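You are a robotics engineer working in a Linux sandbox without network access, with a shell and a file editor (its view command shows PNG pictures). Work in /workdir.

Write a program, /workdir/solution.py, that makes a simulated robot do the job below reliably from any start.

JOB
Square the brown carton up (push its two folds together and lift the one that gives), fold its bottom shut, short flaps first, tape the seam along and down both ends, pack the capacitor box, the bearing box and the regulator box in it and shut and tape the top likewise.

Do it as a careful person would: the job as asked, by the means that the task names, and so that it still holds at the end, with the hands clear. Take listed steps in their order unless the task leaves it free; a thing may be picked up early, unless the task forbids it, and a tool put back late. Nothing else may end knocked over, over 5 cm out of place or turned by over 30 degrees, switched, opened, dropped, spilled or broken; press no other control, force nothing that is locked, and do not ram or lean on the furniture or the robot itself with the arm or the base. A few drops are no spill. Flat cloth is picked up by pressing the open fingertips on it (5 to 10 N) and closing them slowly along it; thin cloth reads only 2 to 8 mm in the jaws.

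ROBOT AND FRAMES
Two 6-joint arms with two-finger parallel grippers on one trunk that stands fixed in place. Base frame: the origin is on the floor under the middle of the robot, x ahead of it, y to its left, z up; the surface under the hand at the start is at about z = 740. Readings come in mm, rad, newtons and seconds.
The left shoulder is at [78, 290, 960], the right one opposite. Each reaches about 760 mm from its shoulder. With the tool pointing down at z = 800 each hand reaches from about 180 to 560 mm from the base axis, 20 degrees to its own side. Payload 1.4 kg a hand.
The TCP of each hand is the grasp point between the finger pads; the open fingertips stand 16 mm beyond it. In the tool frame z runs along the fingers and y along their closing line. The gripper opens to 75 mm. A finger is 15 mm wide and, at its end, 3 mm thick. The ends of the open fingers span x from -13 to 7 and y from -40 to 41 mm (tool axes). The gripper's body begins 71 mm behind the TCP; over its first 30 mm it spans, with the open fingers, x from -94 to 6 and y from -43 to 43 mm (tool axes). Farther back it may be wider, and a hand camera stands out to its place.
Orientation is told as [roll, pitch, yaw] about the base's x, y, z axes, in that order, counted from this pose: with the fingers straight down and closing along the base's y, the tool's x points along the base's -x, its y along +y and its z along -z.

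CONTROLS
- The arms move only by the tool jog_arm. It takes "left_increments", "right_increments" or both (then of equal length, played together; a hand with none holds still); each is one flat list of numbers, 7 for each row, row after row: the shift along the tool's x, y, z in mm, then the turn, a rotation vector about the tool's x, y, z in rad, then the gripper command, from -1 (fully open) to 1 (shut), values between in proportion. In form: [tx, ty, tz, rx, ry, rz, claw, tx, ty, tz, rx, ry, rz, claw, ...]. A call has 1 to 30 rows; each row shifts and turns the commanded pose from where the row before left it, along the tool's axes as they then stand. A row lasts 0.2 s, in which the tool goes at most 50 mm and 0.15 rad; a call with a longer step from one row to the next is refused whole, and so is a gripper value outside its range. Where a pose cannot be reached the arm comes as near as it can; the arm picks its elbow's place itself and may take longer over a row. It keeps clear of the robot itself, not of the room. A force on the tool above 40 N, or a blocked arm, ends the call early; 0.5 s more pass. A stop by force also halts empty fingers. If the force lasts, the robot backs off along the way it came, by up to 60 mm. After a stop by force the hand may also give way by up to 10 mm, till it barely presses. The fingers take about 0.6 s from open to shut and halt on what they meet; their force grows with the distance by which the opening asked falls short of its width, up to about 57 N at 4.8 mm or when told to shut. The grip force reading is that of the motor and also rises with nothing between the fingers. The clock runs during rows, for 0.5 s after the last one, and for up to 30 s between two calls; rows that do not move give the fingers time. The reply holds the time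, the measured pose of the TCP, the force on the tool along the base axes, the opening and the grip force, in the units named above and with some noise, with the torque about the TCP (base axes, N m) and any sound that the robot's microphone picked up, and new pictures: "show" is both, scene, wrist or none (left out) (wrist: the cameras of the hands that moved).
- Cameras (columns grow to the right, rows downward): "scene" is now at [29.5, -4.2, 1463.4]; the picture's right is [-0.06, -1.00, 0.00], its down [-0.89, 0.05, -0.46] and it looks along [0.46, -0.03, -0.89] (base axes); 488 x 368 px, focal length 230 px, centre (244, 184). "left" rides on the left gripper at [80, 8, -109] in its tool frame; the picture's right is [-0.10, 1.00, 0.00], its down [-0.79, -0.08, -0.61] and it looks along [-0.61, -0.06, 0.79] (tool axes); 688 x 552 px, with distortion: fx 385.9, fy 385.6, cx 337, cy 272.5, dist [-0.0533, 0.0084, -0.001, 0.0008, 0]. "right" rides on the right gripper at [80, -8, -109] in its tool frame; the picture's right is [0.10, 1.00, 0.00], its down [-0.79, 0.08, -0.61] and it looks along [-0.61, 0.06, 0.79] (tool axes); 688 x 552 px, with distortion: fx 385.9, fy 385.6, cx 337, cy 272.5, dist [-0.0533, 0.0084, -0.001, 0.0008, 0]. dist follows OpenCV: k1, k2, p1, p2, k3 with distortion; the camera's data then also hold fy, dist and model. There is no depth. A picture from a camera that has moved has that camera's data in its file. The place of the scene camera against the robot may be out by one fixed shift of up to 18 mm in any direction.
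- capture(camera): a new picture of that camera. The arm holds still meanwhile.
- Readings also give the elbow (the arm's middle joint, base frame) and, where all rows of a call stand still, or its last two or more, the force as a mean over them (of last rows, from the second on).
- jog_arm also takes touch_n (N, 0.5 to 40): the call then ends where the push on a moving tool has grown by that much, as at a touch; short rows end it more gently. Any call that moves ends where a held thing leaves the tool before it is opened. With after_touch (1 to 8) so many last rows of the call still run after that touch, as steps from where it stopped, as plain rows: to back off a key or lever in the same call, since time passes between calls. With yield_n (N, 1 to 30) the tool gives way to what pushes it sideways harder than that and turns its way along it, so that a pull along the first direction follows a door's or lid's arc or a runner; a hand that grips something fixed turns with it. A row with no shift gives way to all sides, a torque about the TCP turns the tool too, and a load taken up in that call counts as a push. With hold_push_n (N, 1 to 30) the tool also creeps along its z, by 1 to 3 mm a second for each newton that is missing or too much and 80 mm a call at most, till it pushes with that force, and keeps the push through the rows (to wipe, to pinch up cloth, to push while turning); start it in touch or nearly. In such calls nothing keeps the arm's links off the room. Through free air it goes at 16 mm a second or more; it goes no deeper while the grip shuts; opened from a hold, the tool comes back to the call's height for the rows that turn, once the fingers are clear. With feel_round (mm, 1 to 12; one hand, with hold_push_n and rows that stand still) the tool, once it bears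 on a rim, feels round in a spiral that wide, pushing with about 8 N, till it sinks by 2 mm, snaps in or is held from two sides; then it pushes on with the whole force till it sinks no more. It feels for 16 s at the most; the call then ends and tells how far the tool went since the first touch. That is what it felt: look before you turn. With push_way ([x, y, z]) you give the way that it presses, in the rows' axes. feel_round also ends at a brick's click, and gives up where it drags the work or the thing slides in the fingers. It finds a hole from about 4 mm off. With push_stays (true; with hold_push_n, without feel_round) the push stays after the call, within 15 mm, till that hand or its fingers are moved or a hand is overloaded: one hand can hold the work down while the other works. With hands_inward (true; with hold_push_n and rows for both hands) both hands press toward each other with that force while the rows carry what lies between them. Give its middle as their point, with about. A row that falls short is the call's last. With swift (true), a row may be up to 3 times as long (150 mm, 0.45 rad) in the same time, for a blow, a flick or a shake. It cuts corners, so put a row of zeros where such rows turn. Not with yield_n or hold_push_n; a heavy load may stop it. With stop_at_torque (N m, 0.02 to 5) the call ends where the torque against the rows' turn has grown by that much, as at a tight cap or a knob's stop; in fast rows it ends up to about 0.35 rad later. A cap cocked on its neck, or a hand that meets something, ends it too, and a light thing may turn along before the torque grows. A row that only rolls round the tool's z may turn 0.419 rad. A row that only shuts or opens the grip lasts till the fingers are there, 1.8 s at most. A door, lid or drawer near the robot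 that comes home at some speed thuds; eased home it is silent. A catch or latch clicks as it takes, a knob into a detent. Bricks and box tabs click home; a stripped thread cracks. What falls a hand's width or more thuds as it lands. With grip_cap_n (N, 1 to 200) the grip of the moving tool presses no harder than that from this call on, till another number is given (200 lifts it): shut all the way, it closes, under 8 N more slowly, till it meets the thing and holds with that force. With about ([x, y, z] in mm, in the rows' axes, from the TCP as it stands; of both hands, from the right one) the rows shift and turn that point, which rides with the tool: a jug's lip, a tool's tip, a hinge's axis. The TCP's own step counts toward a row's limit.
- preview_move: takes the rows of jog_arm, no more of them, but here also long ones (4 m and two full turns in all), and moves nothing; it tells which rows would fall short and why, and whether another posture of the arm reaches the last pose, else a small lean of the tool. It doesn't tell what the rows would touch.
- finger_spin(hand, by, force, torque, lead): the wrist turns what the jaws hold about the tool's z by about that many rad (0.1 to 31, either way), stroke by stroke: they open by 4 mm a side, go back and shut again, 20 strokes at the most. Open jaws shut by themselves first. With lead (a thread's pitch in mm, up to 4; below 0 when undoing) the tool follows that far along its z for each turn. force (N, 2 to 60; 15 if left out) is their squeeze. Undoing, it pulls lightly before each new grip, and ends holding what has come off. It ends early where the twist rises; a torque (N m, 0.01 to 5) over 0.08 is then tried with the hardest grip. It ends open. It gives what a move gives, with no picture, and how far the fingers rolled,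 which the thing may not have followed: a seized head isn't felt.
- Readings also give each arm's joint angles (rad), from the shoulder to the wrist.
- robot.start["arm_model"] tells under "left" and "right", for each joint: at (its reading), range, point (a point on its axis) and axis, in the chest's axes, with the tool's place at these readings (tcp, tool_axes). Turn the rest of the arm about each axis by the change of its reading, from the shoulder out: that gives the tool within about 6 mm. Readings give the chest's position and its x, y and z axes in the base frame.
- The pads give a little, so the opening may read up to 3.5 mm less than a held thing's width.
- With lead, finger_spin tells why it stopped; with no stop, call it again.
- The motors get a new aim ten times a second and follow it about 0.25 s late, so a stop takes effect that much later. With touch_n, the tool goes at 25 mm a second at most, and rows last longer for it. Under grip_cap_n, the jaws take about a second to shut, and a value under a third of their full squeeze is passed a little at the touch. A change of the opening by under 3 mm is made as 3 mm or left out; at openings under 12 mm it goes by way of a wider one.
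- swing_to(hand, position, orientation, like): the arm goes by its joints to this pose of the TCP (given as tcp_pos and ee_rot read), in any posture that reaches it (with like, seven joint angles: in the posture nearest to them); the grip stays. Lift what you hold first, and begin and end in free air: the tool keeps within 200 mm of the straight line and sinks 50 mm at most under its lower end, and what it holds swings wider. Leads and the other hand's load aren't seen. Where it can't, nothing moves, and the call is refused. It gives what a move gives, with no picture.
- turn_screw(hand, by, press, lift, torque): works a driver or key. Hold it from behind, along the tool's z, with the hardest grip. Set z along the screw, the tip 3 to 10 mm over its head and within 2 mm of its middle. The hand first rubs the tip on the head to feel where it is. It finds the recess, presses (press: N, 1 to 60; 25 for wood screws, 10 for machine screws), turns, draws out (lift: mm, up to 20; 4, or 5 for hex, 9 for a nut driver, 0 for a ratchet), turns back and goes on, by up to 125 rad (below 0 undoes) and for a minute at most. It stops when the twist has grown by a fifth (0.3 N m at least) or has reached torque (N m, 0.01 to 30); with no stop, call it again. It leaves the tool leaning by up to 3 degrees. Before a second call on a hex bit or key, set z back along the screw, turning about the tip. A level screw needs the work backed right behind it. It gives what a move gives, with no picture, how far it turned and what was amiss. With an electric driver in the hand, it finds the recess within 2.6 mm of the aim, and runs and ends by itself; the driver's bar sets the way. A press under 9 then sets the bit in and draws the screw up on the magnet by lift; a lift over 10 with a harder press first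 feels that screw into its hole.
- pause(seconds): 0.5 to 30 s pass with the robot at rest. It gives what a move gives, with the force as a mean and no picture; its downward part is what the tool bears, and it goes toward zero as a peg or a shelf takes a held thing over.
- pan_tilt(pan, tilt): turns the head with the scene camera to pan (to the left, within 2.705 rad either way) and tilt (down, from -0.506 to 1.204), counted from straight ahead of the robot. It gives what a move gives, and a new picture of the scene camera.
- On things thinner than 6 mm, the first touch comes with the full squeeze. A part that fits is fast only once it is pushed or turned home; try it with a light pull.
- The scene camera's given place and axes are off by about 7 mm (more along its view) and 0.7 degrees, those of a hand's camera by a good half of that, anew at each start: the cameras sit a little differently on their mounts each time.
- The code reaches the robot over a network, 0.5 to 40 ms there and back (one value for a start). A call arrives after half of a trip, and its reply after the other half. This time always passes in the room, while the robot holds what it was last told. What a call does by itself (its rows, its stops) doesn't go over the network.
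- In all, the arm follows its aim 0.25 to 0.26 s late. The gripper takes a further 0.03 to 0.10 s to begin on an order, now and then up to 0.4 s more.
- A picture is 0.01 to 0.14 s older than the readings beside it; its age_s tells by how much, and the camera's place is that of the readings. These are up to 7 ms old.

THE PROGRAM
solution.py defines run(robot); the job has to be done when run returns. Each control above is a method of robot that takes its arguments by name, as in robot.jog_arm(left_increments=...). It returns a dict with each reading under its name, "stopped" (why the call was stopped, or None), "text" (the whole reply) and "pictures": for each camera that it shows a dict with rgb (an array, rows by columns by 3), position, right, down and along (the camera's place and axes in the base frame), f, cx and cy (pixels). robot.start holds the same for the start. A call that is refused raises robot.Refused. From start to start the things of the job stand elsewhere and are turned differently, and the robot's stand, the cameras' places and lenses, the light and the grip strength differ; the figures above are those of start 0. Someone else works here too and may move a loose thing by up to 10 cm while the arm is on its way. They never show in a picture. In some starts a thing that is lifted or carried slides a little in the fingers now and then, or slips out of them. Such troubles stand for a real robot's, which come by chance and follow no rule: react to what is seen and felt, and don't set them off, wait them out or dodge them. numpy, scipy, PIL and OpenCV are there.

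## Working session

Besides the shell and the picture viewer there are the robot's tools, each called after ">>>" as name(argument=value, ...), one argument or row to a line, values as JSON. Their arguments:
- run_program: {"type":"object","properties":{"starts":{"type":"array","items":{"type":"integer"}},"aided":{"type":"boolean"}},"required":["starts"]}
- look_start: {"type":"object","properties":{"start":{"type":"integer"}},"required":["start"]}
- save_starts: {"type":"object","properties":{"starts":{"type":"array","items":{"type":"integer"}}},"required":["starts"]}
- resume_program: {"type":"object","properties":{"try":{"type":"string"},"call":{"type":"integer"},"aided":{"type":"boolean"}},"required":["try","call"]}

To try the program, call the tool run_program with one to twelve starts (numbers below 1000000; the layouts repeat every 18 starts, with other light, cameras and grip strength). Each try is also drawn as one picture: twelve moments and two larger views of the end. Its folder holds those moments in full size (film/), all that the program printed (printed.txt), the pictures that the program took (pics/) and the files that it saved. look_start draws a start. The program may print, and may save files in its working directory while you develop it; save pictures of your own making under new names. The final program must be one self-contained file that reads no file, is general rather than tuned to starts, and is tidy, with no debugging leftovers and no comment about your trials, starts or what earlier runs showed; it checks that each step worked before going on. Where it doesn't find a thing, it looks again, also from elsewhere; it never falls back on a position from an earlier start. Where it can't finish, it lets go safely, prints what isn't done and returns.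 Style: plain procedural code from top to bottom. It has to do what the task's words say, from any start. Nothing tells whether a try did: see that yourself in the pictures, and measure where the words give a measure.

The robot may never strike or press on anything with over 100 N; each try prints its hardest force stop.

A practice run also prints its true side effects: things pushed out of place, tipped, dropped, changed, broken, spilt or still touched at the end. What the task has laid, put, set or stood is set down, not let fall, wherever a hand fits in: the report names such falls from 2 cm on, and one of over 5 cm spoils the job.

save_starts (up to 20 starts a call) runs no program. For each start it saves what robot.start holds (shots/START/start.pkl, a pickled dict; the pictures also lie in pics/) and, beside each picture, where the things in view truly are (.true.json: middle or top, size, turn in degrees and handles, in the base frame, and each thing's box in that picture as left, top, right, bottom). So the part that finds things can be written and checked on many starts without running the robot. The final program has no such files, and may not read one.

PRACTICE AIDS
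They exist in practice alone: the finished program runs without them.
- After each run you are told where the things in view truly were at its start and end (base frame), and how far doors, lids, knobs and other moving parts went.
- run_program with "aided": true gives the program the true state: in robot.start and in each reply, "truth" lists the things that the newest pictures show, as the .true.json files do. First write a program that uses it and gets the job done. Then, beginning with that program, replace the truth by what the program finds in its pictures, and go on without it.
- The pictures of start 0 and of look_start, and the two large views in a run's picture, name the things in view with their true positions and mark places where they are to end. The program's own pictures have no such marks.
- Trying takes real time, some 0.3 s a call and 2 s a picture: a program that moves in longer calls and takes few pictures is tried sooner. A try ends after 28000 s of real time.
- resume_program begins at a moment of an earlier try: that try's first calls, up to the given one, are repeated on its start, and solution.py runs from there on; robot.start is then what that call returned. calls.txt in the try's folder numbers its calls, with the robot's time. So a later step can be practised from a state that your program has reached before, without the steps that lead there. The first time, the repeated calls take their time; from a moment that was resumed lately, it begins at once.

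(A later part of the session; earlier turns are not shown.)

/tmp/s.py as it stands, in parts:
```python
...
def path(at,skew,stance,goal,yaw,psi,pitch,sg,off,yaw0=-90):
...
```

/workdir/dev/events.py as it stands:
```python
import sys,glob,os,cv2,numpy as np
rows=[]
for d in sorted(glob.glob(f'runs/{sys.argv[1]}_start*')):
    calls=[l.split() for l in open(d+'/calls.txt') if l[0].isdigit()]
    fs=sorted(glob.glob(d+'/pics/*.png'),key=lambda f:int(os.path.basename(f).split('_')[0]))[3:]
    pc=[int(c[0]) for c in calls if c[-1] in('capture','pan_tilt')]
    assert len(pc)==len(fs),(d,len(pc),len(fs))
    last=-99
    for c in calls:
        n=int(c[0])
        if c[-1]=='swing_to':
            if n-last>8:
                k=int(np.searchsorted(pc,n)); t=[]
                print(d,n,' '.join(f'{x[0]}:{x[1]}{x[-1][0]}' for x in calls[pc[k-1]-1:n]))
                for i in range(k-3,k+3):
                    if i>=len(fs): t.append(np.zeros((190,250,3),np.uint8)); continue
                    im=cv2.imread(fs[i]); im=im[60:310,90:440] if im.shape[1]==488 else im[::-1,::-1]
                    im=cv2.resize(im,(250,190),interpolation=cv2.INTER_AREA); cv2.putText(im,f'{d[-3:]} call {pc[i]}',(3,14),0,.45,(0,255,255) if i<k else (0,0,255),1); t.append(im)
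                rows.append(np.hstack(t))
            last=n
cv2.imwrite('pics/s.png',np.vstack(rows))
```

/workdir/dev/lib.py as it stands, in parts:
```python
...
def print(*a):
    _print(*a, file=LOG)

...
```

>>> run_program(
  starts=[285,286,305,288,290,291,292,293,294,295,296,297],
)

```text
start 285: the program ran to its end; ended at 1107 s after 767 calls; force stops 1, the hardest at 40 N; side effects: none; picture: runs/167_start285/film.png
truly, at the start (base frame, mm): brown carton middle [350.0, 5.0, 742.0], turned -85.0 degrees; capacitor box middle [532.0, 264.0, 758.0], turned 0.0 degrees; brown carton inside top [306.0, 2.0, 818.0], turned -85.0 degrees; bearing box middle [614.0, 100.0, 754.0], turned 90.0 degrees; regulator box middle [438.0, 223.0, 762.0], turned 109.0 degrees; brown carton front bottom flap middle [262.0, -2.0, 742.0], turned to 0.0 degrees (shut 90.0, open 0.0); brown carton back bottom flap middle [274.0, -151.0, 751.0], turned to 0.0 degrees (shut 90.0, open 0.0); brown carton left bottom flap middle [263.0, 33.0, 748.0], turned to 0.0 degrees (shut 90.0, open 0.0); brown carton back wall middle [362.0, -144.0, 751.0], turned to 178.0 degrees (shut 90.0, open 0.0); brown carton left wall middle [348.0, 40.0, 748.0], turned to 2.0 degrees (shut 90.0, open 0.0); brown carton front top flap middle [439.0, 12.0, 742.0], turned to 0.0 degrees (shut 90.0, open 0.0); brown carton back top flap middle [451.0, -137.0, 751.0], turned to 0.0 degrees (shut 90.0, open 0.0); brown carton left top flap middle [432.0, 47.0, 748.0], turned to 0.0 degrees (shut 90.0, open 0.0)
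truly, at the end (base frame, mm): brown carton middle [516.0, -59.0, 792.0], turned -86.0 degrees; red tape gun middle [530.0, -501.0, 769.0], turned 28.0 degrees; brown carton left wall middle [431.0, 43.0, 792.0], turned to 87.4 degrees (shut 90.0, open 0.0); brown carton left top flap middle [435.0, 5.0, 836.0], turned to 95.2 degrees (shut 90.0, open 0.0)
truly, parts that move: brown carton front bottom flap turns from 90 (shut) to 0 (open) degrees: 0 at the start, -7.5 to 90.5 on the way, 90.1 at the end; brown carton back bottom flap turns from 90 (shut) to 0 (open) degrees: 0 at the start, -5.8 to 90.5 on the way, 90.2 at the end; brown carton left bottom flap turns from 90 (shut) to 0 (open) degrees: 0 at the start, 0 to 172 on the way, 89.8 at the end; brown carton back wall turns from 90 (shut) to 0 (open) degrees: 178 at the start, 45 to 178 on the way, 92.6 at the end; brown carton left wall turns from 90 (shut) to 0 (open) degrees: 2 at the start, 2 to 135 on the way, 87.4 at the end; brown carton front top flap turns from 90 (shut) to 0 (open) degrees: 0 at the start, -5.4 to 90.5 on the way, 90.4 at the end; brown carton back top flap turns from 90 (shut) to 0 (open) degrees: 0 at the start, -6.5 to 90.5 on the way, 90.4 at the end; brown carton left top flap turns from 90 (shut) to 0 (open) degrees: 0 at the start, 0 to 172 on the way, 95.2 at the end
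The carton is packed, shut and taped.

start 286: the program ran to its end; ended at 899 s after 616 calls; force stops 0; side effects: none; picture: runs/167_start286/film.png
truly, at the start (base frame, mm): brown carton middle [375.0, -67.0, 742.0], turned -87.0 degrees; capacitor box middle [365.0, 196.0, 758.0], turned -130.0 degrees; brown carton inside top [330.0, -69.0, 818.0], turned -87.0 degrees; bearing box middle [471.0, 190.0, 754.0], turned 100.0 degrees; regulator box middle [423.0, 92.0, 762.0], turned 172.0 degrees; brown carton back wall middle [382.0, -217.0, 751.0], turned to 178.0 degrees (shut 90.0, open 0.0); brown carton back bottom flap middle [293.0, -221.0, 751.0], turned to 0.0 degrees (shut 90.0, open 0.0); brown carton back top flap middle [471.0, -213.0, 751.0], turned to 0.0 degrees (shut 90.0, open 0.0); brown carton front bottom flap middle [286.0, -72.0, 742.0], turned to 0.0 degrees (shut 90.0, open 0.0); brown carton left wall middle [373.0, -32.0, 748.0], turned to 2.0 degrees (shut 90.0, open 0.0); brown carton left bottom flap middle [288.0, -36.0, 748.0], turned to 0.0 degrees (shut 90.0, open 0.0); brown carton front top flap middle [463.0, -63.0, 742.0], turned to 0.0 degrees (shut 90.0, open 0.0); brown carton left top flap middle [458.0, -28.0, 748.0], turned to 0.0 degrees (shut 90.0, open 0.0); red tape gun middle [374.0, -470.0, 769.0], turned 10.0 degrees; carton leaflet middle [748.0, -53.0, 873.0], turned -87.0 degrees
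truly, at the end (base frame, mm): red tape gun middle [377.0, -471.0, 769.0], turned 11.0 degrees; brown carton left wall middle [440.0, 34.0, 792.0], turned to 87.4 degrees (shut 90.0, open 0.0)
truly, parts that move: brown carton back wall turns from 90 (shut) to 0 (open) degrees: 178 at the start, 45 to 178 on the way, 92.6 at the end; brown carton back bottom flap turns from 90 (shut) to 0 (open) degrees: 0 at the start, -5.4 to 90.3 on the way, 90 at the end; brown carton back top flap turns from 90 (shut) to 0 (open) degrees: 0 at the start, -7.8 to 90.4 on the way, 90.4 at the end; brown carton front bottom flap turns from 90 (shut) to 0 (open) degrees: 0 at the start, -14.2 to 90.3 on the way, 90 at the end; brown carton left wall turns from 90 (shut) to 0 (open) degrees: 2 at the start, 2 to 135 on the way, 87.4 at the end; brown carton left bottom flap turns from 90 (shut) to 0 (open) degrees: 0 at the start, 0 to 169.9 on the way, 89.7 at the end; brown carton front top flap turns from 90 (shut) to 0 (open) degrees: 0 at the start, -4.8 to 90.3 on the way, 90.3 at the end; brown carton left top flap turns from 90 (shut) to 0 (open) degrees: 0 at the start, -2.2 to 170.1 on the way, 90.7 at the end
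The carton is packed, shut and taped.

start 305: the program ran to its end; ended at 939 s after 625 calls; force stops 0; side effects: none; picture: runs/167_start305/film.png
truly, at the start (base frame, mm): brown carton middle [290.0, -25.0, 742.0], turned -90.0 degrees; capacitor box middle [392.0, 158.0, 758.0], turned -68.0 degrees; brown carton inside top [245.0, -25.0, 818.0], turned -90.0 degrees; bearing box middle [414.0, 297.0, 754.0], turned 44.0 degrees; regulator box middle [501.0, 176.0, 762.0], turned 169.0 degrees; brown carton left wall middle [290.0, 10.0, 748.0], turned to 2.0 degrees (shut 90.0, open 0.0); brown carton left bottom flap middle [205.0, 10.0, 748.0], turned to 0.0 degrees (shut 90.0, open 0.0); brown carton front bottom flap middle [201.0, -25.0, 742.0], turned to 0.0 degrees (shut 90.0, open 0.0); brown carton left top flap middle [375.0, 10.0, 748.0], turned to 0.0 degrees (shut 90.0, open 0.0); brown carton front top flap middle [379.0, -25.0, 742.0], turned to 0.0 degrees (shut 90.0, open 0.0); brown carton back wall middle [290.0, -175.0, 751.0], turned to 178.0 degrees (shut 90.0, open 0.0); brown carton back bottom flap middle [201.0, -175.0, 751.0], turned to 0.0 degrees (shut 90.0, open 0.0); brown carton back top flap middle [379.0, -175.0, 751.0], turned to 0.0 degrees (shut 90.0, open 0.0); carton leaflet middle [669.0, -100.0, 873.0], turned -90.0 degrees
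truly, at the end (base frame, mm): brown carton middle [504.0, -63.0, 792.0], turned -87.0 degrees; red tape gun middle [300.0, -471.0, 769.0], turned 6.0 degrees; brown carton left wall middle [422.0, 42.0, 792.0], turned to 87.4 degrees (shut 90.0, open 0.0); brown carton left top flap middle [426.0, 4.0, 836.0], turned to 94.5 degrees (shut 90.0, open 0.0)
truly, parts that move: brown carton left wall turns from 90 (shut) to 0 (open) degrees: 2 at the start, 2 to 135 on the way, 87.4 at the end; brown carton left bottom flap turns from 90 (shut) to 0 (open) degrees: 0 at the start, 0 to 172 on the way, 91.7 at the end; brown carton front bottom flap turns from 90 (shut) to 0 (open) degrees: 0 at the start, -4.4 to 90.4 on the way, 90.2 at the end; brown carton left top flap turns from 90 (shut) to 0 (open) degrees: 0 at the start, 0 to 172 on the way, 94.5 at the end; brown carton front top flap turns from 90 (shut) to 0 (open) degrees: 0 at the start, -6.5 to 90.4 on the way, 90.4 at the end; brown carton back wall turns from 90 (shut) to 0 (open) degrees: 178 at the start, 45 to 178 on the way, 92.6 at the end; brown carton back bottom flap turns from 90 (shut) to 0 (open) degrees: 0 at the start, -10.6 to 90.3 on the way, 90.2 at the end; brown carton back top flap turns from 90 (shut) to 0 (open) degrees: 0 at the start, -3.6 to 90.5 on the way, 90.4 at the end
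The carton is packed, shut and taped.

start 288: the program ran to its end; ended at 983 s after 645 calls; force stops 0; side effects: none; picture: runs/167_start288/film.png
truly, at the start (base frame, mm): brown carton middle [332.0, -89.0, 742.0], turned -85.0 degrees; capacitor box middle [369.0, 84.0, 758.0], turned -72.0 degrees; brown carton inside top [288.0, -93.0, 818.0], turned -85.0 degrees; bearing box middle [536.0, 183.0, 754.0], turned 44.0 degrees; regulator box middle [416.0, 187.0, 762.0], turned 102.0 degrees; brown carton left wall middle [329.0, -54.0, 748.0], turned to 2.0 degrees (shut 90.0, open 0.0); brown carton front bottom flap middle [244.0, -97.0, 742.0], turned to 0.0 degrees (shut 90.0, open 0.0); brown carton left bottom flap middle [245.0, -62.0, 748.0], turned to 0.0 degrees (shut 90.0, open 0.0); brown carton back wall middle [346.0, -238.0, 751.0], turned to 178.0 degrees (shut 90.0, open 0.0); brown carton back bottom flap middle [258.0, -246.0, 751.0], turned to 0.0 degrees (shut 90.0, open 0.0); brown carton left top flap middle [414.0, -46.0, 748.0], turned to 0.0 degrees (shut 90.0, open 0.0); brown carton front top flap middle [421.0, -81.0, 742.0], turned to 0.0 degrees (shut 90.0, open 0.0); brown carton back top flap middle [434.0, -230.0, 751.0], turned to 0.0 degrees (shut 90.0, open 0.0); red tape gun middle [426.0, -434.0, 769.0], turned 14.0 degrees; carton leaflet middle [723.0, -225.0, 873.0], turned -96.0 degrees
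truly, at the end (base frame, mm): brown carton middle [502.0, -68.0, 792.0], turned -88.0 degrees; red tape gun middle [430.0, -432.0, 769.0], turned 11.0 degrees; brown carton left wall middle [422.0, 39.0, 792.0], turned to 87.4 degrees (shut 90.0, open 0.0); brown carton left top flap middle [425.0, 1.0, 836.0], turned to 95.0 degrees (shut 90.0, open 0.0)
truly, parts that move: brown carton left wall turns from 90 (shut) to 0 (open) degrees: 2 at the start, 2 to 135 on the way, 87.4 at the end; brown carton front bottom flap turns from 90 (shut) to 0 (open) degrees: 0 at the start, -5.7 to 90 on the way, 90 at the end; brown carton left bottom flap turns from 90 (shut) to 0 (open) degrees: 0 at the start, 0 to 172 on the way, 91.5 at the end; brown carton back wall turns from 90 (shut) to 0 (open) degrees: 178 at the start, 45 to 178 on the way, 92.6 at the end; brown carton back bottom flap turns from 90 (shut) to 0 (open) degrees: 0 at the start, -8.9 to 90.3 on the way, 90 at the end; brown carton left top flap turns from 90 (shut) to 0 (open) degrees: 0 at the start, -3.5 to 172 on the way, 95 at the end; brown carton front top flap turns from 90 (shut) to 0 (open) degrees: 0 at the start, -5.8 to 90.4 on the way, 90.4 at the end; brown carton back top flap turns from 90 (shut) to 0 (open) degrees: 0 at the start, -6 to 90.3 on the way, 90.2 at the end
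The carton is packed, shut and taped.

start 290: the program ran to its end; ended at 938 s after 607 calls; force stops 0; side effects: none; picture: runs/167_start290/film.png
truly, at the start (base frame, mm): brown carton middle [472.0, -201.0, 742.0], turned -88.0 degrees; capacitor box middle [511.0, -22.0, 758.0], turned 82.0 degrees; brown carton inside top [428.0, -202.0, 818.0], turned -88.0 degrees; bearing box middle [266.0, 55.0, 754.0], turned 83.0 degrees; regulator box middle [365.0, -45.0, 762.0], turned -175.0 degrees; brown carton front bottom flap middle [384.0, -203.0, 742.0], turned to 0.0 degrees (shut 90.0, open 0.0); brown carton left bottom flap middle [386.0, -168.0, 748.0], turned to 0.0 degrees (shut 90.0, open 0.0); brown carton back bottom flap middle [388.0, -353.0, 751.0], turned to 0.0 degrees (shut 90.0, open 0.0); brown carton left wall middle [471.0, -166.0, 748.0], turned to 2.0 degrees (shut 90.0, open 0.0); brown carton back wall middle [476.0, -351.0, 751.0], turned to 178.0 degrees (shut 90.0, open 0.0); brown carton left top flap middle [556.0, -163.0, 748.0], turned to 0.0 degrees (shut 90.0, open 0.0); brown carton front top flap middle [561.0, -198.0, 742.0], turned to 0.0 degrees (shut 90.0, open 0.0); brown carton back top flap middle [565.0, -348.0, 751.0], turned to 0.0 degrees (shut 90.0, open 0.0); carton leaflet middle [745.0, -143.0, 873.0], turned -100.0 degrees; red tape gun middle [414.0, -621.0, 769.0], turned 24.0 degrees
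truly, at the end (base frame, mm): brown carton middle [509.0, -78.0, 792.0], turned -90.0 degrees; red tape gun middle [405.0, -611.0, 769.0], turned 29.0 degrees; brown carton left wall middle [433.0, 33.0, 792.0], turned to 89.1 degrees (shut 90.0, open 0.0)
truly, parts that move: brown carton front bottom flap turns from 90 (shut) to 0 (open) degrees: 0 at the start, -10.1 to 90.3 on the way, 90.1 at the end; brown carton left bottom flap turns from 90 (shut) to 0 (open) degrees: 0 at the start, 0 to 169.6 on the way, 89.7 at the end; brown carton back bottom flap turns from 90 (shut) to 0 (open) degrees: 0 at the start, -5.1 to 90.3 on the way, 90.1 at the end; brown carton left wall turns from 90 (shut) to 0 (open) degrees: 2 at the start, 2 to 135 on the way, 89.1 at the end; brown carton back wall turns from 90 (shut) to 0 (open) degrees: 178 at the start, 45 to 178 on the way, 90.9 at the end; brown carton left top flap turns from 90 (shut) to 0 (open) degrees: 0 at the start, -0.9 to 164.9 on the way, 90.2 at the end; brown carton front top flap turns from 90 (shut) to 0 (open) degrees: 0 at the start, -5.7 to 90.4 on the way, 90.3 at the end; brown carton back top flap turns from 90 (shut) to 0 (open) degrees: 0 at the start, -7.6 to 90.4 on the way, 90.3 at the end
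The carton is packed, shut and taped.

start 291: the program ran to its end; ended at 836 s after 567 calls; force stops 0; side effects: none; picture: runs/167_start291/film.png
truly, at the start (base frame, mm): brown carton middle [525.0, -205.0, 742.0], turned -103.0 degrees; capacitor box middle [516.0, -5.0, 758.0], turned 11.0 degrees; brown carton inside top [482.0, -195.0, 818.0], turned -103.0 degrees; bearing box middle [303.0, -87.0, 754.0], turned 14.0 degrees; regulator box middle [454.0, 195.0, 762.0], turned -26.0 degrees; brown carton front bottom flap middle [439.0, -185.0, 742.0], turned to 0.0 degrees (shut 90.0, open 0.0); brown carton left bottom flap middle [451.0, -152.0, 748.0], turned to 0.0 degrees (shut 90.0, open 0.0); brown carton back bottom flap middle [405.0, -331.0, 751.0], turned to 0.0 degrees (shut 90.0, open 0.0); brown carton left wall middle [533.0, -171.0, 748.0], turned to 2.0 degrees (shut 90.0, open 0.0); brown carton back wall middle [491.0, -351.0, 751.0], turned to 178.0 degrees (shut 90.0, open 0.0); brown carton left top flap middle [616.0, -191.0, 748.0], turned to 0.0 degrees (shut 90.0, open 0.0); brown carton front top flap middle [612.0, -226.0, 742.0], turned to 0.0 degrees (shut 90.0, open 0.0); brown carton back top flap middle [578.0, -372.0, 751.0], turned to 0.0 degrees (shut 90.0, open 0.0)
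truly, at the end (base frame, mm): brown carton middle [513.0, -70.0, 792.0], turned -89.0 degrees; red tape gun middle [480.0, -622.0, 769.0], turned -6.0 degrees; brown carton left wall middle [435.0, 38.0, 792.0], turned to 87.4 degrees (shut 90.0, open 0.0); brown carton left top flap middle [437.0, 0.0, 838.0], turned to 91.2 degrees (shut 90.0, open 0.0)
truly, parts that move: brown carton front bottom flap turns from 90 (shut) to 0 (open) degrees: 0 at the start, -5.2 to 90.3 on the way, 90 at the end; brown carton left bottom flap turns from 90 (shut) to 0 (open) degrees: 0 at the start, 0 to 172 on the way, 89.7 at the end; brown carton back bottom flap turns from 90 (shut) to 0 (open) degrees: 0 at the start, -5.7 to 90.3 on the way, 90.1 at the end; brown carton left wall turns from 90 (shut) to 0 (open) degrees: 2 at the start, 2 to 135 on the way, 87.4 at the end; brown carton back wall turns from 90 (shut) to 0 (open) degrees: 178 at the start, 45 to 178 on the way, 92.6 at the end; brown carton left top flap turns from 90 (shut) to 0 (open) degrees: 0 at the start, -1.2 to 169.8 on the way, 91.2 at the end; brown carton front top flap turns from 90 (shut) to 0 (open) degrees: 0 at the start, -5.9 to 90.3 on the way, 90.3 at the end; brown carton back top flap turns from 90 (shut) to 0 (open) degrees: 0 at the start, -3.9 to 90.5 on the way, 90.4 at the end
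The carton is packed, shut and taped.

start 292: the program ran to its end; ended at 880 s after 591 calls; force stops 0; side effects: none; picture: runs/167_start292/film.png
truly, at the start (base frame, mm): capacitor box middle [302.0, -25.0, 758.0], turned -4.0 degrees; brown carton inside top [395.0, -175.0, 818.0], turned -90.0 degrees; bearing box middle [430.0, 42.0, 754.0], turned 141.0 degrees; regulator box middle [361.0, 126.0, 762.0], turned -96.0 degrees; brown carton back bottom flap middle [351.0, -325.0, 751.0], turned to 0.0 degrees (shut 90.0, open 0.0); brown carton front bottom flap middle [351.0, -175.0, 742.0], turned to 0.0 degrees (shut 90.0, open 0.0); brown carton back wall middle [440.0, -325.0, 751.0], turned to 178.0 degrees (shut 90.0, open 0.0); brown carton left bottom flap middle [355.0, -140.0, 748.0], turned to 0.0 degrees (shut 90.0, open 0.0); brown carton left wall middle [440.0, -140.0, 748.0], turned to 2.0 degrees (shut 90.0, open 0.0); brown carton back top flap middle [529.0, -325.0, 751.0], turned to 0.0 degrees (shut 90.0, open 0.0); brown carton front top flap middle [529.0, -175.0, 742.0], turned to 0.0 degrees (shut 90.0, open 0.0); brown carton left top flap middle [525.0, -140.0, 748.0], turned to 0.0 degrees (shut 90.0, open 0.0); red tape gun middle [454.0, -616.0, 769.0], turned 10.0 degrees
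truly, at the end (base frame, mm): brown carton middle [509.0, -63.0, 792.0], turned -89.0 degrees; red tape gun middle [451.0, -609.0, 769.0], turned 12.0 degrees; brown carton left wall middle [430.0, 44.0, 792.0], turned to 87.5 degrees (shut 90.0, open 0.0); brown carton left top flap middle [432.0, 6.0, 834.0], turned to 97.2 degrees (shut 90.0, open 0.0)
truly, parts that move: brown carton back bottom flap turns from 90 (shut) to 0 (open) degrees: 0 at the start, -5.4 to 90.3 on the way, 90.1 at the end; brown carton front bottom flap turns from 90 (shut) to 0 (open) degrees: 0 at the start, -5.6 to 90.3 on the way, 90.1 at the end; brown carton back wall turns from 90 (shut) to 0 (open) degrees: 178 at the start, 45 to 178 on the way, 92.5 at the end; brown carton left bottom flap turns from 90 (shut) to 0 (open) degrees: 0 at the start, 0 to 172 on the way, 89.8 at the end; brown carton left wall turns from 90 (shut) to 0 (open) degrees: 2 at the start, 2 to 135 on the way, 87.5 at the end; brown carton back top flap turns from 90 (shut) to 0 (open) degrees: 0 at the start, -5.1 to 90.5 on the way, 90.5 at the end; brown carton front top flap turns from 90 (shut) to 0 (open) degrees: 0 at the start, -5.8 to 90.5 on the way, 90.5 at the end; brown carton left top flap turns from 90 (shut) to 0 (open) degrees: 0 at the start, -4 to 172 on the way, 97.2 at the end
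The carton is packed, shut and taped.

start 293: the program ran to its end; ended at 697 s after 504 calls; force stops 0; side effects: none; picture: runs/167_start293/film.png
truly, at the start (base frame, mm): brown carton middle [459.0, -12.0, 742.0], turned -102.0 degrees; capacitor box middle [323.0, 314.0, 758.0], turned -18.0 degrees; brown carton inside top [415.0, -3.0, 818.0], turned -102.0 degrees; bearing box middle [309.0, 151.0, 754.0], turned 96.0 degrees; regulator box middle [514.0, 247.0, 762.0], turned 131.0 degrees; brown carton back bottom flap middle [342.0, -141.0, 751.0], turned to 0.0 degrees (shut 90.0, open 0.0); brown carton front bottom flap middle [372.0, 6.0, 742.0], turned to 0.0 degrees (shut 90.0, open 0.0); brown carton left bottom flap middle [383.0, 39.0, 748.0], turned to 0.0 degrees (shut 90.0, open 0.0); brown carton back wall middle [429.0, -159.0, 751.0], turned to 178.0 degrees (shut 90.0, open 0.0); brown carton left wall middle [466.0, 22.0, 748.0], turned to 2.0 degrees (shut 90.0, open 0.0); brown carton back top flap middle [516.0, -177.0, 751.0], turned to 0.0 degrees (shut 90.0, open 0.0); brown carton front top flap middle [546.0, -30.0, 742.0], turned to 0.0 degrees (shut 90.0, open 0.0); brown carton left top flap middle [549.0, 5.0, 748.0], turned to 0.0 degrees (shut 90.0, open 0.0)
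truly, at the end (base frame, mm): brown carton middle [562.0, -401.0, 866.0], turned -22.0 degrees; capacitor box middle [323.0, 314.0, 758.0], turned -18.0 degrees; brown carton inside top [591.0, -330.0, 911.0], turned -22.0 degrees; bearing box middle [391.0, 399.0, 754.0], turned -178.0 degrees; regulator box middle [282.0, 405.0, 762.0], turned -178.0 degrees; brown carton left wall middle [490.0, -289.0, 866.0], turned to 87.6 degrees (shut 90.0, open 0.0); brown carton left bottom flap middle [525.0, -305.0, 910.0], turned to 94.7 degrees (shut 90.0, open 0.0); brown carton front bottom flap middle [577.0, -366.0, 917.0], turned to 90.4 degrees (shut 90.0, open 0.0); red tape gun middle [522.0, -475.0, 769.0], turned 10.0 degrees; brown carton left top flap middle [490.0, -289.0, 782.0], turned to -0.0 degrees (shut 90.0, open 0.0); brown carton front top flap middle [562.0, -401.0, 778.0], turned to 0.0 degrees (shut 90.0, open 0.0); brown carton back bottom flap middle [611.0, -297.0, 917.0], turned to 90.5 degrees (shut 90.0, open 0.0)
truly, parts that move: brown carton back bottom flap turns from 90 (shut) to 0 (open) degrees: 0 at the start, -6.4 to 90.6 on the way, 90.5 at the end; brown carton front bottom flap turns from 90 (shut) to 0 (open) degrees: 0 at the start, -3.5 to 90.5 on the way, 90.4 at the end; brown carton left bottom flap turns from 90 (shut) to 0 (open) degrees: 0 at the start, 0 to 172 on the way, 94.7 at the end; brown carton back wall turns from 90 (shut) to 0 (open) degrees: 178 at the start, 45.5 to 178 on the way, 92.4 at the end; brown carton left wall turns from 90 (shut) to 0 (open) degrees: 2 at the start, 2 to 134.5 on the way, 87.6 at the end; brown carton back top flap turns from 90 (shut) to 0 (open) degrees: 0 at the start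, 0 to 5.9 on the way, 0.7 at the end; brown carton front top flap turns from 90 (shut) to 0 (open) degrees: 0 at the start, -0.4 to 1.9 on the way, 0 at the end; brown carton left top flap turns from 90 (shut) to 0 (open) degrees: 0 at the start, 0 to 0 on the way, -0 at the end
Stopped because the right hand cannot reach [ 693. -461.  972.]. Not done: tape the bottom; lay the tape gun down after the bottom; slide the carton back after the bottom; lay the carton on its side; stand the carton upright; pack the capacitor box; pack the bearing box; pack the regulator box; fold the short flaps of the top; take the tape gun for the top; fold the far long flap of the top; fold the near long flap of the top; tape the top; lay the tape gun down after the top; slide the carton back after the top; put the tape gun back.

start 294: the program ran to its end; ended at 969 s after 644 calls; force stops 0; side effects: none; picture: runs/167_start294/film.png
truly, at the start (base frame, mm): brown carton middle [375.0, -150.0, 742.0], turned -81.0 degrees; capacitor box middle [348.0, 160.0, 758.0], turned -73.0 degrees; brown carton inside top [331.0, -157.0, 818.0], turned -81.0 degrees; bearing box middle [414.0, 45.0, 754.0], turned 22.0 degrees; regulator box middle [502.0, 148.0, 762.0], turned 177.0 degrees; brown carton front bottom flap middle [287.0, -164.0, 742.0], turned to 0.0 degrees (shut 90.0, open 0.0); brown carton left bottom flap middle [285.0, -129.0, 748.0], turned to 0.0 degrees (shut 90.0, open 0.0); brown carton back bottom flap middle [311.0, -312.0, 751.0], turned to 0.0 degrees (shut 90.0, open 0.0); brown carton left wall middle [369.0, -115.0, 748.0], turned to 2.0 degrees (shut 90.0, open 0.0); brown carton back wall middle [399.0, -298.0, 751.0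], turned to 178.0 degrees (shut 90.0, open 0.0); brown carton front top flap middle [463.0, -135.0, 742.0], turned to 0.0 degrees (shut 90.0, open 0.0); brown carton left top flap middle [453.0, -101.0, 748.0], turned to 0.0 degrees (shut 90.0, open 0.0); brown carton back top flap middle [487.0, -283.0, 751.0], turned to 0.0 degrees (shut 90.0, open 0.0); carton leaflet middle [707.0, -111.0, 873.0], turned -91.0 degrees
truly, at the end (base frame, mm): brown carton middle [508.0, -69.0, 792.0], turned -89.0 degrees; brown carton left wall middle [429.0, 38.0, 792.0], turned to 87.4 degrees (shut 90.0, open 0.0); red tape gun middle [539.0, -599.0, 769.0], turned 17.0 degrees; brown carton left top flap middle [431.0, 0.0, 838.0], turned to 91.2 degrees (shut 90.0, open 0.0)
truly, parts that move: brown carton front bottom flap turns from 90 (shut) to 0 (open) degrees: 0 at the start, -10.9 to 90.3 on the way, 90 at the end; brown carton left bottom flap turns from 90 (shut) to 0 (open) degrees: 0 at the start, 0 to 172 on the way, 89.7 at the end; brown carton back bottom flap turns from 90 (shut) to 0 (open) degrees: 0 at the start, -5.8 to 90.4 on the way, 90.1 at the end; brown carton left wall turns from 90 (shut) to 0 (open) degrees: 2 at the start, 2 to 135 on the way, 87.4 at the end; brown carton back wall turns from 90 (shut) to 0 (open) degrees: 178 at the start, 45 to 178 on the way, 92.6 at the end; brown carton front top flap turns from 90 (shut) to 0 (open) degrees: 0 at the start, -6 to 90.4 on the way, 90.3 at the end; brown carton left top flap turns from 90 (shut) to 0 (open) degrees: 0 at the start, -4.8 to 172 on the way, 91.2 at the end; brown carton back top flap turns from 90 (shut) to 0 (open) degrees: 0 at the start, -6.2 to 90.4 on the way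, 90.4 at the end
The carton is packed, shut and taped.

start 295: the program ran to its end; ended at 888 s after 597 calls; force stops 0; side effects: none; picture: runs/167_start295/film.png
truly, at the start (base frame, mm): brown carton middle [340.0, -215.0, 742.0], turned -99.0 degrees; capacitor box middle [398.0, 137.0, 758.0], turned -139.0 degrees; brown carton inside top [296.0, -208.0, 818.0], turned -99.0 degrees; bearing box middle [274.0, 27.0, 754.0], turned -77.0 degrees; regulator box middle [506.0, 126.0, 762.0], turned 81.0 degrees; brown carton left bottom flap middle [262.0, -166.0, 748.0], turned to 0.0 degrees (shut 90.0, open 0.0); brown carton front bottom flap middle [253.0, -200.0, 742.0], turned to 0.0 degrees (shut 90.0, open 0.0); brown carton left wall middle [346.0, -180.0, 748.0], turned to 2.0 degrees (shut 90.0, open 0.0); brown carton left top flap middle [430.0, -194.0, 748.0], turned to 0.0 degrees (shut 90.0, open 0.0); brown carton back bottom flap middle [228.0, -348.0, 751.0], turned to 0.0 degrees (shut 90.0, open 0.0); brown carton front top flap middle [428.0, -229.0, 742.0], turned to 0.0 degrees (shut 90.0, open 0.0); brown carton back wall middle [316.0, -363.0, 751.0], turned to 178.0 degrees (shut 90.0, open 0.0); brown carton back top flap middle [404.0, -377.0, 751.0], turned to 0.0 degrees (shut 90.0, open 0.0)
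truly, at the end (base frame, mm): brown carton middle [511.0, -64.0, 792.0], turned -87.0 degrees; red tape gun middle [359.0, -627.0, 769.0], turned 7.0 degrees; brown carton left wall middle [429.0, 40.0, 792.0], turned to 87.4 degrees (shut 90.0, open 0.0); brown carton left top flap middle [433.0, 2.0, 836.0], turned to 95.2 degrees (shut 90.0, open 0.0)
truly, parts that move: brown carton left bottom flap turns from 90 (shut) to 0 (open) degrees: 0 at the start, 0 to 172 on the way, 91.4 at the end; brown carton front bottom flap turns from 90 (shut) to 0 (open) degrees: 0 at the start, -5.9 to 90.4 on the way, 90.2 at the end; brown carton left wall turns from 90 (shut) to 0 (open) degrees: 2 at the start, 2 to 134 on the way, 87.4 at the end; brown carton left top flap turns from 90 (shut) to 0 (open) degrees: 0 at the start, -2 to 172 on the way, 95.2 at the end; brown carton back bottom flap turns from 90 (shut) to 0 (open) degrees: 0 at the start, -6 to 90.3 on the way, 90.1 at the end; brown carton front top flap turns from 90 (shut) to 0 (open) degrees: 0 at the start, -6 to 90.5 on the way, 90.4 at the end; brown carton back wall turns from 90 (shut) to 0 (open) degrees: 178 at the start, 46 to 178 on the way, 92.6 at the end; brown carton back top flap turns from 90 (shut) to 0 (open) degrees: 0 at the start, -3.3 to 90.4 on the way, 90.3 at the end
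The carton is packed, shut and taped.

start 296: the program ran to its end; ended at 988 s after 678 calls; force stops 0; side effects: none; picture: runs/167_start296/film.png
truly, at the start (base frame, mm): capacitor box middle [351.0, -29.0, 758.0], turned 142.0 degrees; brown carton inside top [496.0, -183.0, 818.0], turned -103.0 degrees; bearing box middle [372.0, 69.0, 754.0], turned 58.0 degrees; regulator box middle [543.0, 102.0, 762.0], turned -100.0 degrees; brown carton back bottom flap middle [418.0, -319.0, 751.0], turned to 0.0 degrees (shut 90.0, open 0.0); brown carton front bottom flap middle [453.0, -173.0, 742.0], turned to 0.0 degrees (shut 90.0, open 0.0); brown carton right bottom flap middle [414.0, -354.0, 744.0], turned to -0.0 degrees (shut 90.0, open 0.0); brown carton left bottom flap middle [464.0, -140.0, 748.0], turned to 0.0 degrees (shut 90.0, open 0.0); brown carton back wall middle [505.0, -339.0, 751.0], turned to 178.0 degrees (shut 90.0, open 0.0); brown carton left wall middle [547.0, -159.0, 748.0], turned to 2.0 degrees (shut 90.0, open 0.0); brown carton back top flap middle [591.0, -360.0, 751.0], turned to 0.0 degrees (shut 90.0, open 0.0); brown carton front top flap middle [626.0, -214.0, 742.0], turned to 0.0 degrees (shut 90.0, open 0.0); brown carton left top flap middle [630.0, -179.0, 748.0], turned to 0.0 degrees (shut 90.0, open 0.0)
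truly, at the end (base frame, mm): brown carton left wall middle [441.0, 35.0, 792.0], turned to 87.4 degrees (shut 90.0, open 0.0)
truly, parts that move: brown carton back bottom flap turns from 90 (shut) to 0 (open) degrees: 0 at the start, -2.8 to 90.3 on the way, 90.1 at the end; brown carton front bottom flap turns from 90 (shut) to 0 (open) degrees: 0 at the start, -11.6 to 90.3 on the way, 90.1 at the end; brown carton right bottom flap turns from 90 (shut) to 0 (open) degrees: -0 at the start, -0 to 157.9 on the way, 89.7 at the end; brown carton left bottom flap turns from 90 (shut) to 0 (open) degrees: 0 at the start, 0 to 170.7 on the way, 89.8 at the end; brown carton back wall turns from 90 (shut) to 0 (open) degrees: 178 at the start, 45 to 178 on the way, 92.6 at the end; brown carton left wall turns from 90 (shut) to 0 (open) degrees: 2 at the start, 2 to 135 on the way, 87.4 at the end; brown carton back top flap turns from 90 (shut) to 0 (open) degrees: 0 at the start, -9.6 to 90.3 on the way, 90.3 at the end; brown carton front top flap turns from 90 (shut) to 0 (open) degrees: 0 at the start, -2.5 to 90.3 on the way, 90.3 at the end
The carton is packed, shut and taped.

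start 297: the program ran to its end; ended at 892 s after 605 calls; force stops 0; side effects: none; picture: runs/167_start297/film.png
truly, at the start (base frame, mm): brown carton middle [476.0, -199.0, 742.0], turned -76.0 degrees; capacitor box middle [268.0, -6.0, 758.0], turned -163.0 degrees; brown carton inside top [433.0, -210.0, 818.0], turned -76.0 degrees; bearing box middle [277.0, -84.0, 754.0], turned -130.0 degrees; regulator box middle [531.0, 12.0, 762.0], turned -88.0 degrees; brown carton back bottom flap middle [428.0, -366.0, 751.0], turned to 0.0 degrees (shut 90.0, open 0.0); brown carton left bottom flap middle [385.0, -186.0, 748.0], turned to 0.0 degrees (shut 90.0, open 0.0); brown carton front bottom flap middle [390.0, -221.0, 742.0], turned to 0.0 degrees (shut 90.0, open 0.0); brown carton left wall middle [467.0, -165.0, 748.0], turned to 2.0 degrees (shut 90.0, open 0.0); brown carton back wall middle [514.0, -344.0, 751.0], turned to 178.0 degrees (shut 90.0, open 0.0); brown carton left top flap middle [550.0, -144.0, 748.0], turned to 0.0 degrees (shut 90.0, open 0.0); brown carton back top flap middle [600.0, -322.0, 751.0], turned to 0.0 degrees (shut 90.0, open 0.0); brown carton front top flap middle [562.0, -177.0, 742.0], turned to 0.0 degrees (shut 90.0, open 0.0); red tape gun middle [365.0, -667.0, 769.0], turned 16.0 degrees
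truly, at the end (base frame, mm): brown carton middle [511.0, -69.0, 792.0], turned -89.0 degrees; red tape gun middle [369.0, -669.0, 769.0], turned 16.0 degrees; brown carton left wall middle [433.0, 38.0, 792.0], turned to 87.4 degrees (shut 90.0, open 0.0); brown carton left top flap middle [435.0, 0.0, 836.0], turned to 94.9 degrees (shut 90.0, open 0.0)
truly, parts that move: brown carton back bottom flap turns from 90 (shut) to 0 (open) degrees: 0 at the start, -8.5 to 90.3 on the way, 90.1 at the end; brown carton left bottom flap turns from 90 (shut) to 0 (open) degrees: 0 at the start, 0 to 172 on the way, 89.7 at the end; brown carton front bottom flap turns from 90 (shut) to 0 (open) degrees: 0 at the start, -6.8 to 90.4 on the way, 90 at the end; brown carton left wall turns from 90 (shut) to 0 (open) degrees: 2 at the start, 2 to 135 on the way, 87.4 at the end; brown carton back wall turns from 90 (shut) to 0 (open) degrees: 178 at the start, 45 to 178 on the way, 92.6 at the end; brown carton left top flap turns from 90 (shut) to 0 (open) degrees: 0 at the start, -1.5 to 172 on the way, 94.9 at the end; brown carton back top flap turns from 90 (shut) to 0 (open) degrees: 0 at the start, -7.4 to 90.3 on the way, 90.3 at the end; brown carton front top flap turns from 90 (shut) to 0 (open) degrees: 0 at the start, -5.3 to 90.4 on the way, 90.4 at the end
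The carton is packed, shut and taped.
```

```bash
cd /workdir && python3 dev/events.py 167; cat dev/sh2.py
```

```text
runs/167_start285 451 442:642.8c 443:644.7j 444:646.2j 445:648.0j 446:648.7j 447:649.6j 448:650.5j 449:651.3j 450:652.2j 451:652.9s
runs/167_start285 524 517:732.8c 518:734.3j 519:735.0j 520:735.7j 521:736.6j 522:737.4j 523:738.3j 524:739.0s
runs/167_start296 331 321:507.2c 322:509.8j 323:510.8j 324:513.4j 325:515.5j 326:516.2j 327:517.2j 328:518.1j 329:519.4j 330:520.3j 331:521.0s
runs/167_start296 353 343:533.2c 344:535.8j 345:536.7j 346:537.5j 347:539.8j 348:540.5j 349:541.3j 350:542.2j 351:543.0j 352:543.9j 353:544.6s
runs/167_start296 389 379:571.6c 380:574.2j 381:576.1j 382:576.9j 383:580.6j 384:581.4j 385:582.1j 386:583.0j 387:583.7j 388:584.7j 389:585.4s
import sys,glob,os,cv2,numpy as np
# usage: sh2.py RUN.start a-b[,c] cols width [camera]  (the run's own pics/ folder)
a=sys.argv[1].split("."); run=f"/workdir/runs/{int(a[0]):03d}_start{a[1]}"
fs=[]
cam=sys.argv[5] if len(sys.argv)>5 else '*'
for p in sys.argv[2].split(','):
    lo,hi=(list(map(int,p.split('-')))*2)[:2] if '-' not in p else map(int,p.split('-'))
    fs+=[f for f in sorted(glob.glob(f'{run}/pics/*_{cam}.png')) if lo<=int(os.path.basename(f).split('_')[0])<=hi]
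cols=int(sys.argv[3]); w=int(sys.argv[4]); h=w*4//5
W=np.zeros((-(-len(fs)//cols)*h,cols*w,3),np.uint8)
crop=[int(v) for v in os.environ.get('CROP','40,280,120,420').split(',')]
for i,f in enumerate(fs):
    im=cv2.imread(f)
    im=im[crop[0]:crop[1],crop[2]:crop[3]] if im.shape[1]==488 else im[::-1,::-1]
    im=cv2.resize(im,(w,h),interpolation=cv2.INTER_CUBIC if im.shape[1]<w else cv2.INTER_AREA)
    cv2.putText(im,os.path.basename(f)[:-4],(4,14),0,.5,(0,255,255),1)
    W[i//cols*h:i//cols*h+h,i%cols*w:i%cols*w+w]=im
cv2.imwrite('/workdir/pics/s.png',W); print(len(fs))
```

View /workdir/pics/s.png

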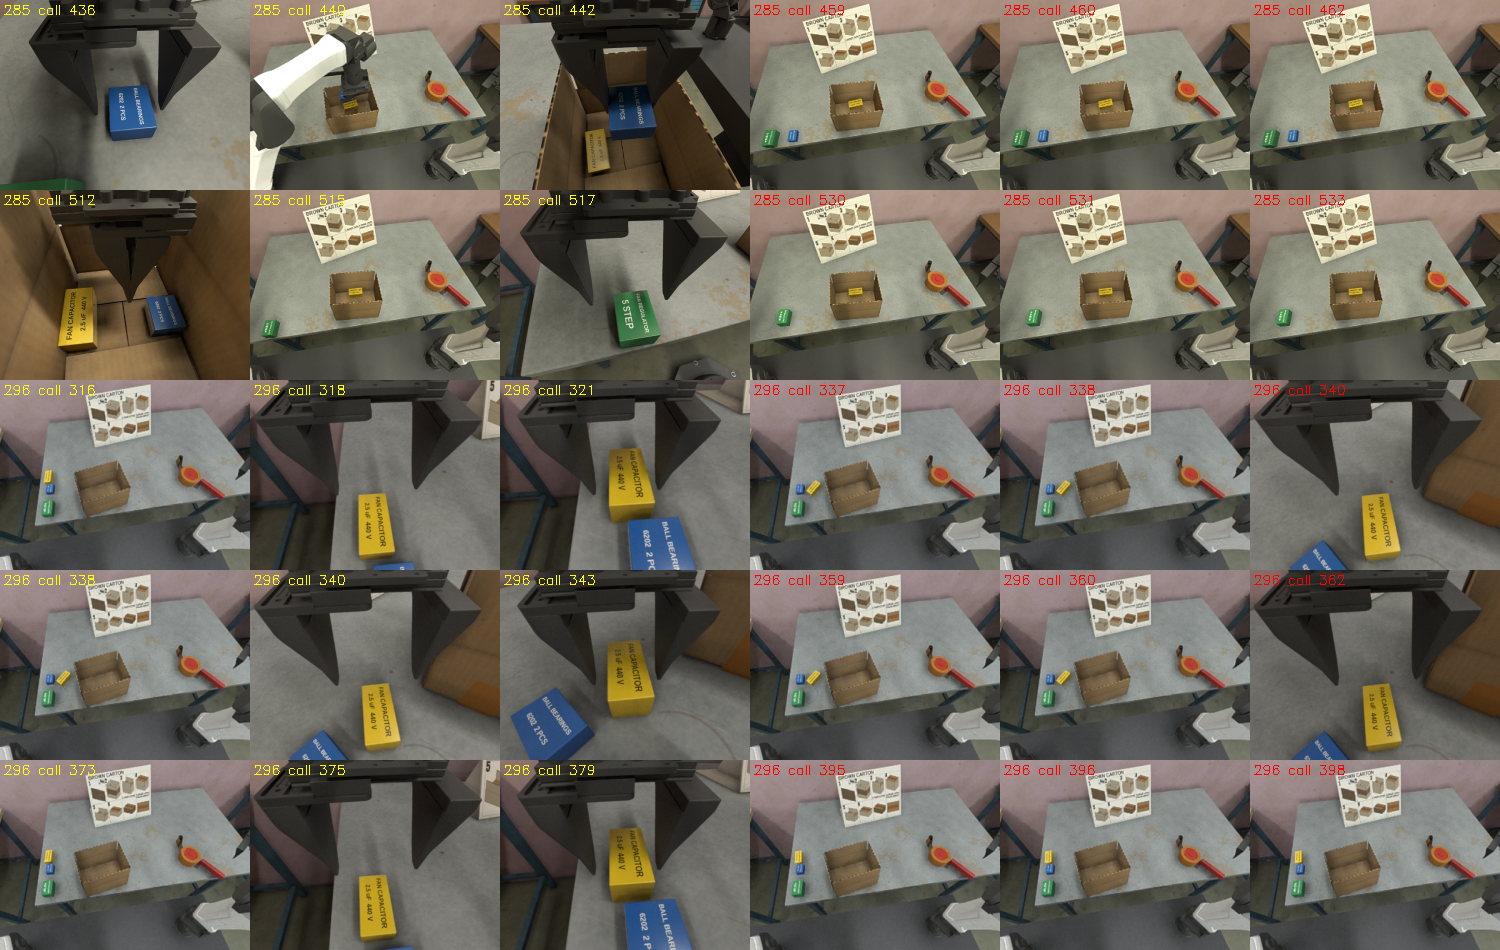

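```bash
cd /workdir && ls runs/167_start293/pics | grep png | wc -l && python3 - <<'E'
import glob,os
d='runs/167_start293'
calls=[l.split() for l in open(d+'/calls.txt') if l[0].isdigit()]
fs=sorted(glob.glob(d+'/pics/*.png'),key=lambda f:int(os.path.basename(f).split('_')[0]))[3:]
pc=[(int(c[0]),c[1]) for c in calls if c[-1] in('capture','pan_tilt')]
print(' '.join(f"{os.path.basename(f)[:5]}@{p[0]}" for f,p in zip(fs,pc)))
E
sed -n 420,900p solution.py | grep -n "^def " | head -80; grep -n "^def " solution.py | sed -n 75,200p
```

```text
97
002_s@2 003_s@3 005_s@5 007_s@7 009_s@9 010_l@10 011_r@11 012_s@12 013_s@13 014_s@14 015_s@15 017_l@17 021_l@20 030_l@27 033_l@30 042_s@37 043_s@38 046_s@41 064_s@54 065_s@55 068_s@57 078_s@65 079_s@66 081_s@68 085_s@72 087_r@74 090_r@76 115_s@98 116_s@99 118_s@101 122_s@105 124_l@107 147_s@127 148_s@128 150_s@130 154_s@134 156_r@136 179_s@157 180_s@158 182_r@160 190_s@167 192_r@169 199_s@175 201_s@177 211_s@186 213_s@188 223_s@197 232_s@205 233_s@206 235_s@208 239_s@212 240_s@213 242_r@215 250_s@222 251_l@223 260_s@232 261_l@233 263_s@235 287_s@258 329_s@298 330_s@299 338_s@307 346_s@315 347_s@316 349_s@318 353_s@322 354_s@323 356_r@325 364_s@333 365_l@334 374_s@343 375_l@344 377_s@346 403_s@371 448_s@415 449_s@416 457_s@424 465_s@432 466_s@433 476_s@443 478_s@445 479_s@446 489_s@456 491_s@458 492_s@459 502_s@469 504_s@471 505_s@472 515_s@482 517_s@484 518_s@485 528_s@495 530_r@497 537_s@504
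3:def agreement(view, shape):
21:def fit(view, shape_of, guess, steps, stiffness=0.0):
38:def best_fit(view, kinds, steps, stiffness=0.0):
46:def displacement(view, shape, pivot):
55:def inside_table(place):
60:def patches(view, colour, height, least):
75:def prism(outline, low, high):
79:def disc(x, y, radius):
83:def box_shape(name, size, numbers):
89:def fingertip_shape(pose, numbers):
95:def carton_shape(carton, numbers):
113:def known_carton(**changes):
128:def gun_shape(view, place, G):
134:def resting_gun(lie, numbers):
140:def resting_gun_shape(view, lie, numbers):
146:def find_table(view):
159:def find_clutter(view):
167:def calibrate_head_camera(before):
197:def more_and_more_views(hand):
209:def search(thing, find, hand="left"):
217:def box_in(view, name):
228:def carton_in(view, least=0.3, **changes):
243:def gun_in(view):
261:def look_at_carton():
265:def carton_seems_moved():
275:def confirm_carton():
283:def offset_in(view, hand, thing, shape, limit, pivot=0 * Z):
295:def carton_offset(hand, pivot=0 * Z):
306:def edge_offset(view, edge, way):
313:def locate_boxes():
319:def sight_packed(names):
331:def locate_gun():
335:def gun_offset():
340:def survey():
357:def carton_walls():
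366:def on_end(size):
370:def box_grasp(name, like=None):
389:def above(hand, pose, height):
393:def at_carton(place, distance):
397:def clear_above(hand, pose, height):
402:def draw_nearer(hand, top, way, force):
412:def take_box(name):
448:def release_box(spare):
455:def stock_place():
464:def stock_box():
754:def gun_offset():
759:def survey():
776:def carton_walls():
785:def on_end(size):
789:def box_grasp(name, like=None):
808:def above(hand, pose, height):
812:def at_carton(place, distance):
816:def clear_above(hand, pose, height):
821:def draw_nearer(hand, top, way, force):
831:def take_box(name):
867:def release_box(spare):
874:def stock_place():
883:def stock_box():
902:def boxes_in_the_way(leeway):
908:def clear_work_place(leeway=0):
919:def carton_axes():
925:def poker(hand, point, along, lean, force=0 * Z):
931:def at_folds(middle, along, spare, height, force=0.0, press=0.0):
937:def together(*stations):
941:def slide_flat():
956:def square_up():
996:def tip_carton(stance, goal, yaw):
1025:def stand_up(stance, goal, yaw):
1038:def lead_carton(path, step, twist=0.0):
1057:def slide_carton(site):
1066:def carton_near(site, limit):
1073:def rim_height():
1078:def long_hinge(side):
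1085:def hold_near_flap(holder):
1104:def spread_far_flap(hand, hinge, R):
1116:def fold_short_flap(holder, pusher, tilt):
1175:def fold_short_flaps():
1188:def flap_pinch(side, depth, radius, angle):
1196:def roll_long_flap(side, depth, radius):
1215:def crease_long_flap(name):
1245:def gun_grasp(place, yaw):
1249:def gun_near(place, yaw):
1253:def handle_of(G):
1258:def lead_gun(path):
1272:def clear_of_roll(pose):
1279:def shift_gun(goal, goal_yaw):
1301:def roll_gun_over():
1313:def bring_gun(site):
1328:def carrying_gun(pose, force=0 * Z):
1336:def gun_aim(roller, along, lean, force=0 * Z):
1344:def gun_waiting(height=45):
1348:def gun_spheres(pose):
1354:def gun_detour(aim, way, margin):
1366:def gun_rising(pose):
1377:def take_gun():
1391:def rest_gun():
1404:def return_gun():
1410:def seam_top():
1414:def roller_at():
1420:def roll(*stations):
1439:def long_flap_shape(side, angle):
1445:def seam_offset():
1456:def flap_stands(view, side):
1463:def press_flaps():
1490:def sight_gun():
1502:def gun_has_slid():
1506:def sight_roller():
1524:def feel_far_wall():
1531:def start_tape():
1562:def hold_down(place, offset):
1573:def finish_tape():
1597:def cut_tape():
1605:def tape_shown():
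1614:def withdraw_gun():
1623:def tape_seam():
1650:def lay_on_side():
1662:def in_carton(aside, height, lengthwise=4):
1669:def enter_carton(level):
1678:def leave_carton():
1683:def lower_hand(aside, level, lengthwise):
1692:def push_to_wall(side, beside, lengthwise):
1701:def make_room(width):
1718:def pack_box(name):
1742:def shutting(side):
1764:def let_go():
1787:def attempt(step, *arguments):
1799:def begin(robot):
1809:def give_up():
1821:def run(robot):
```

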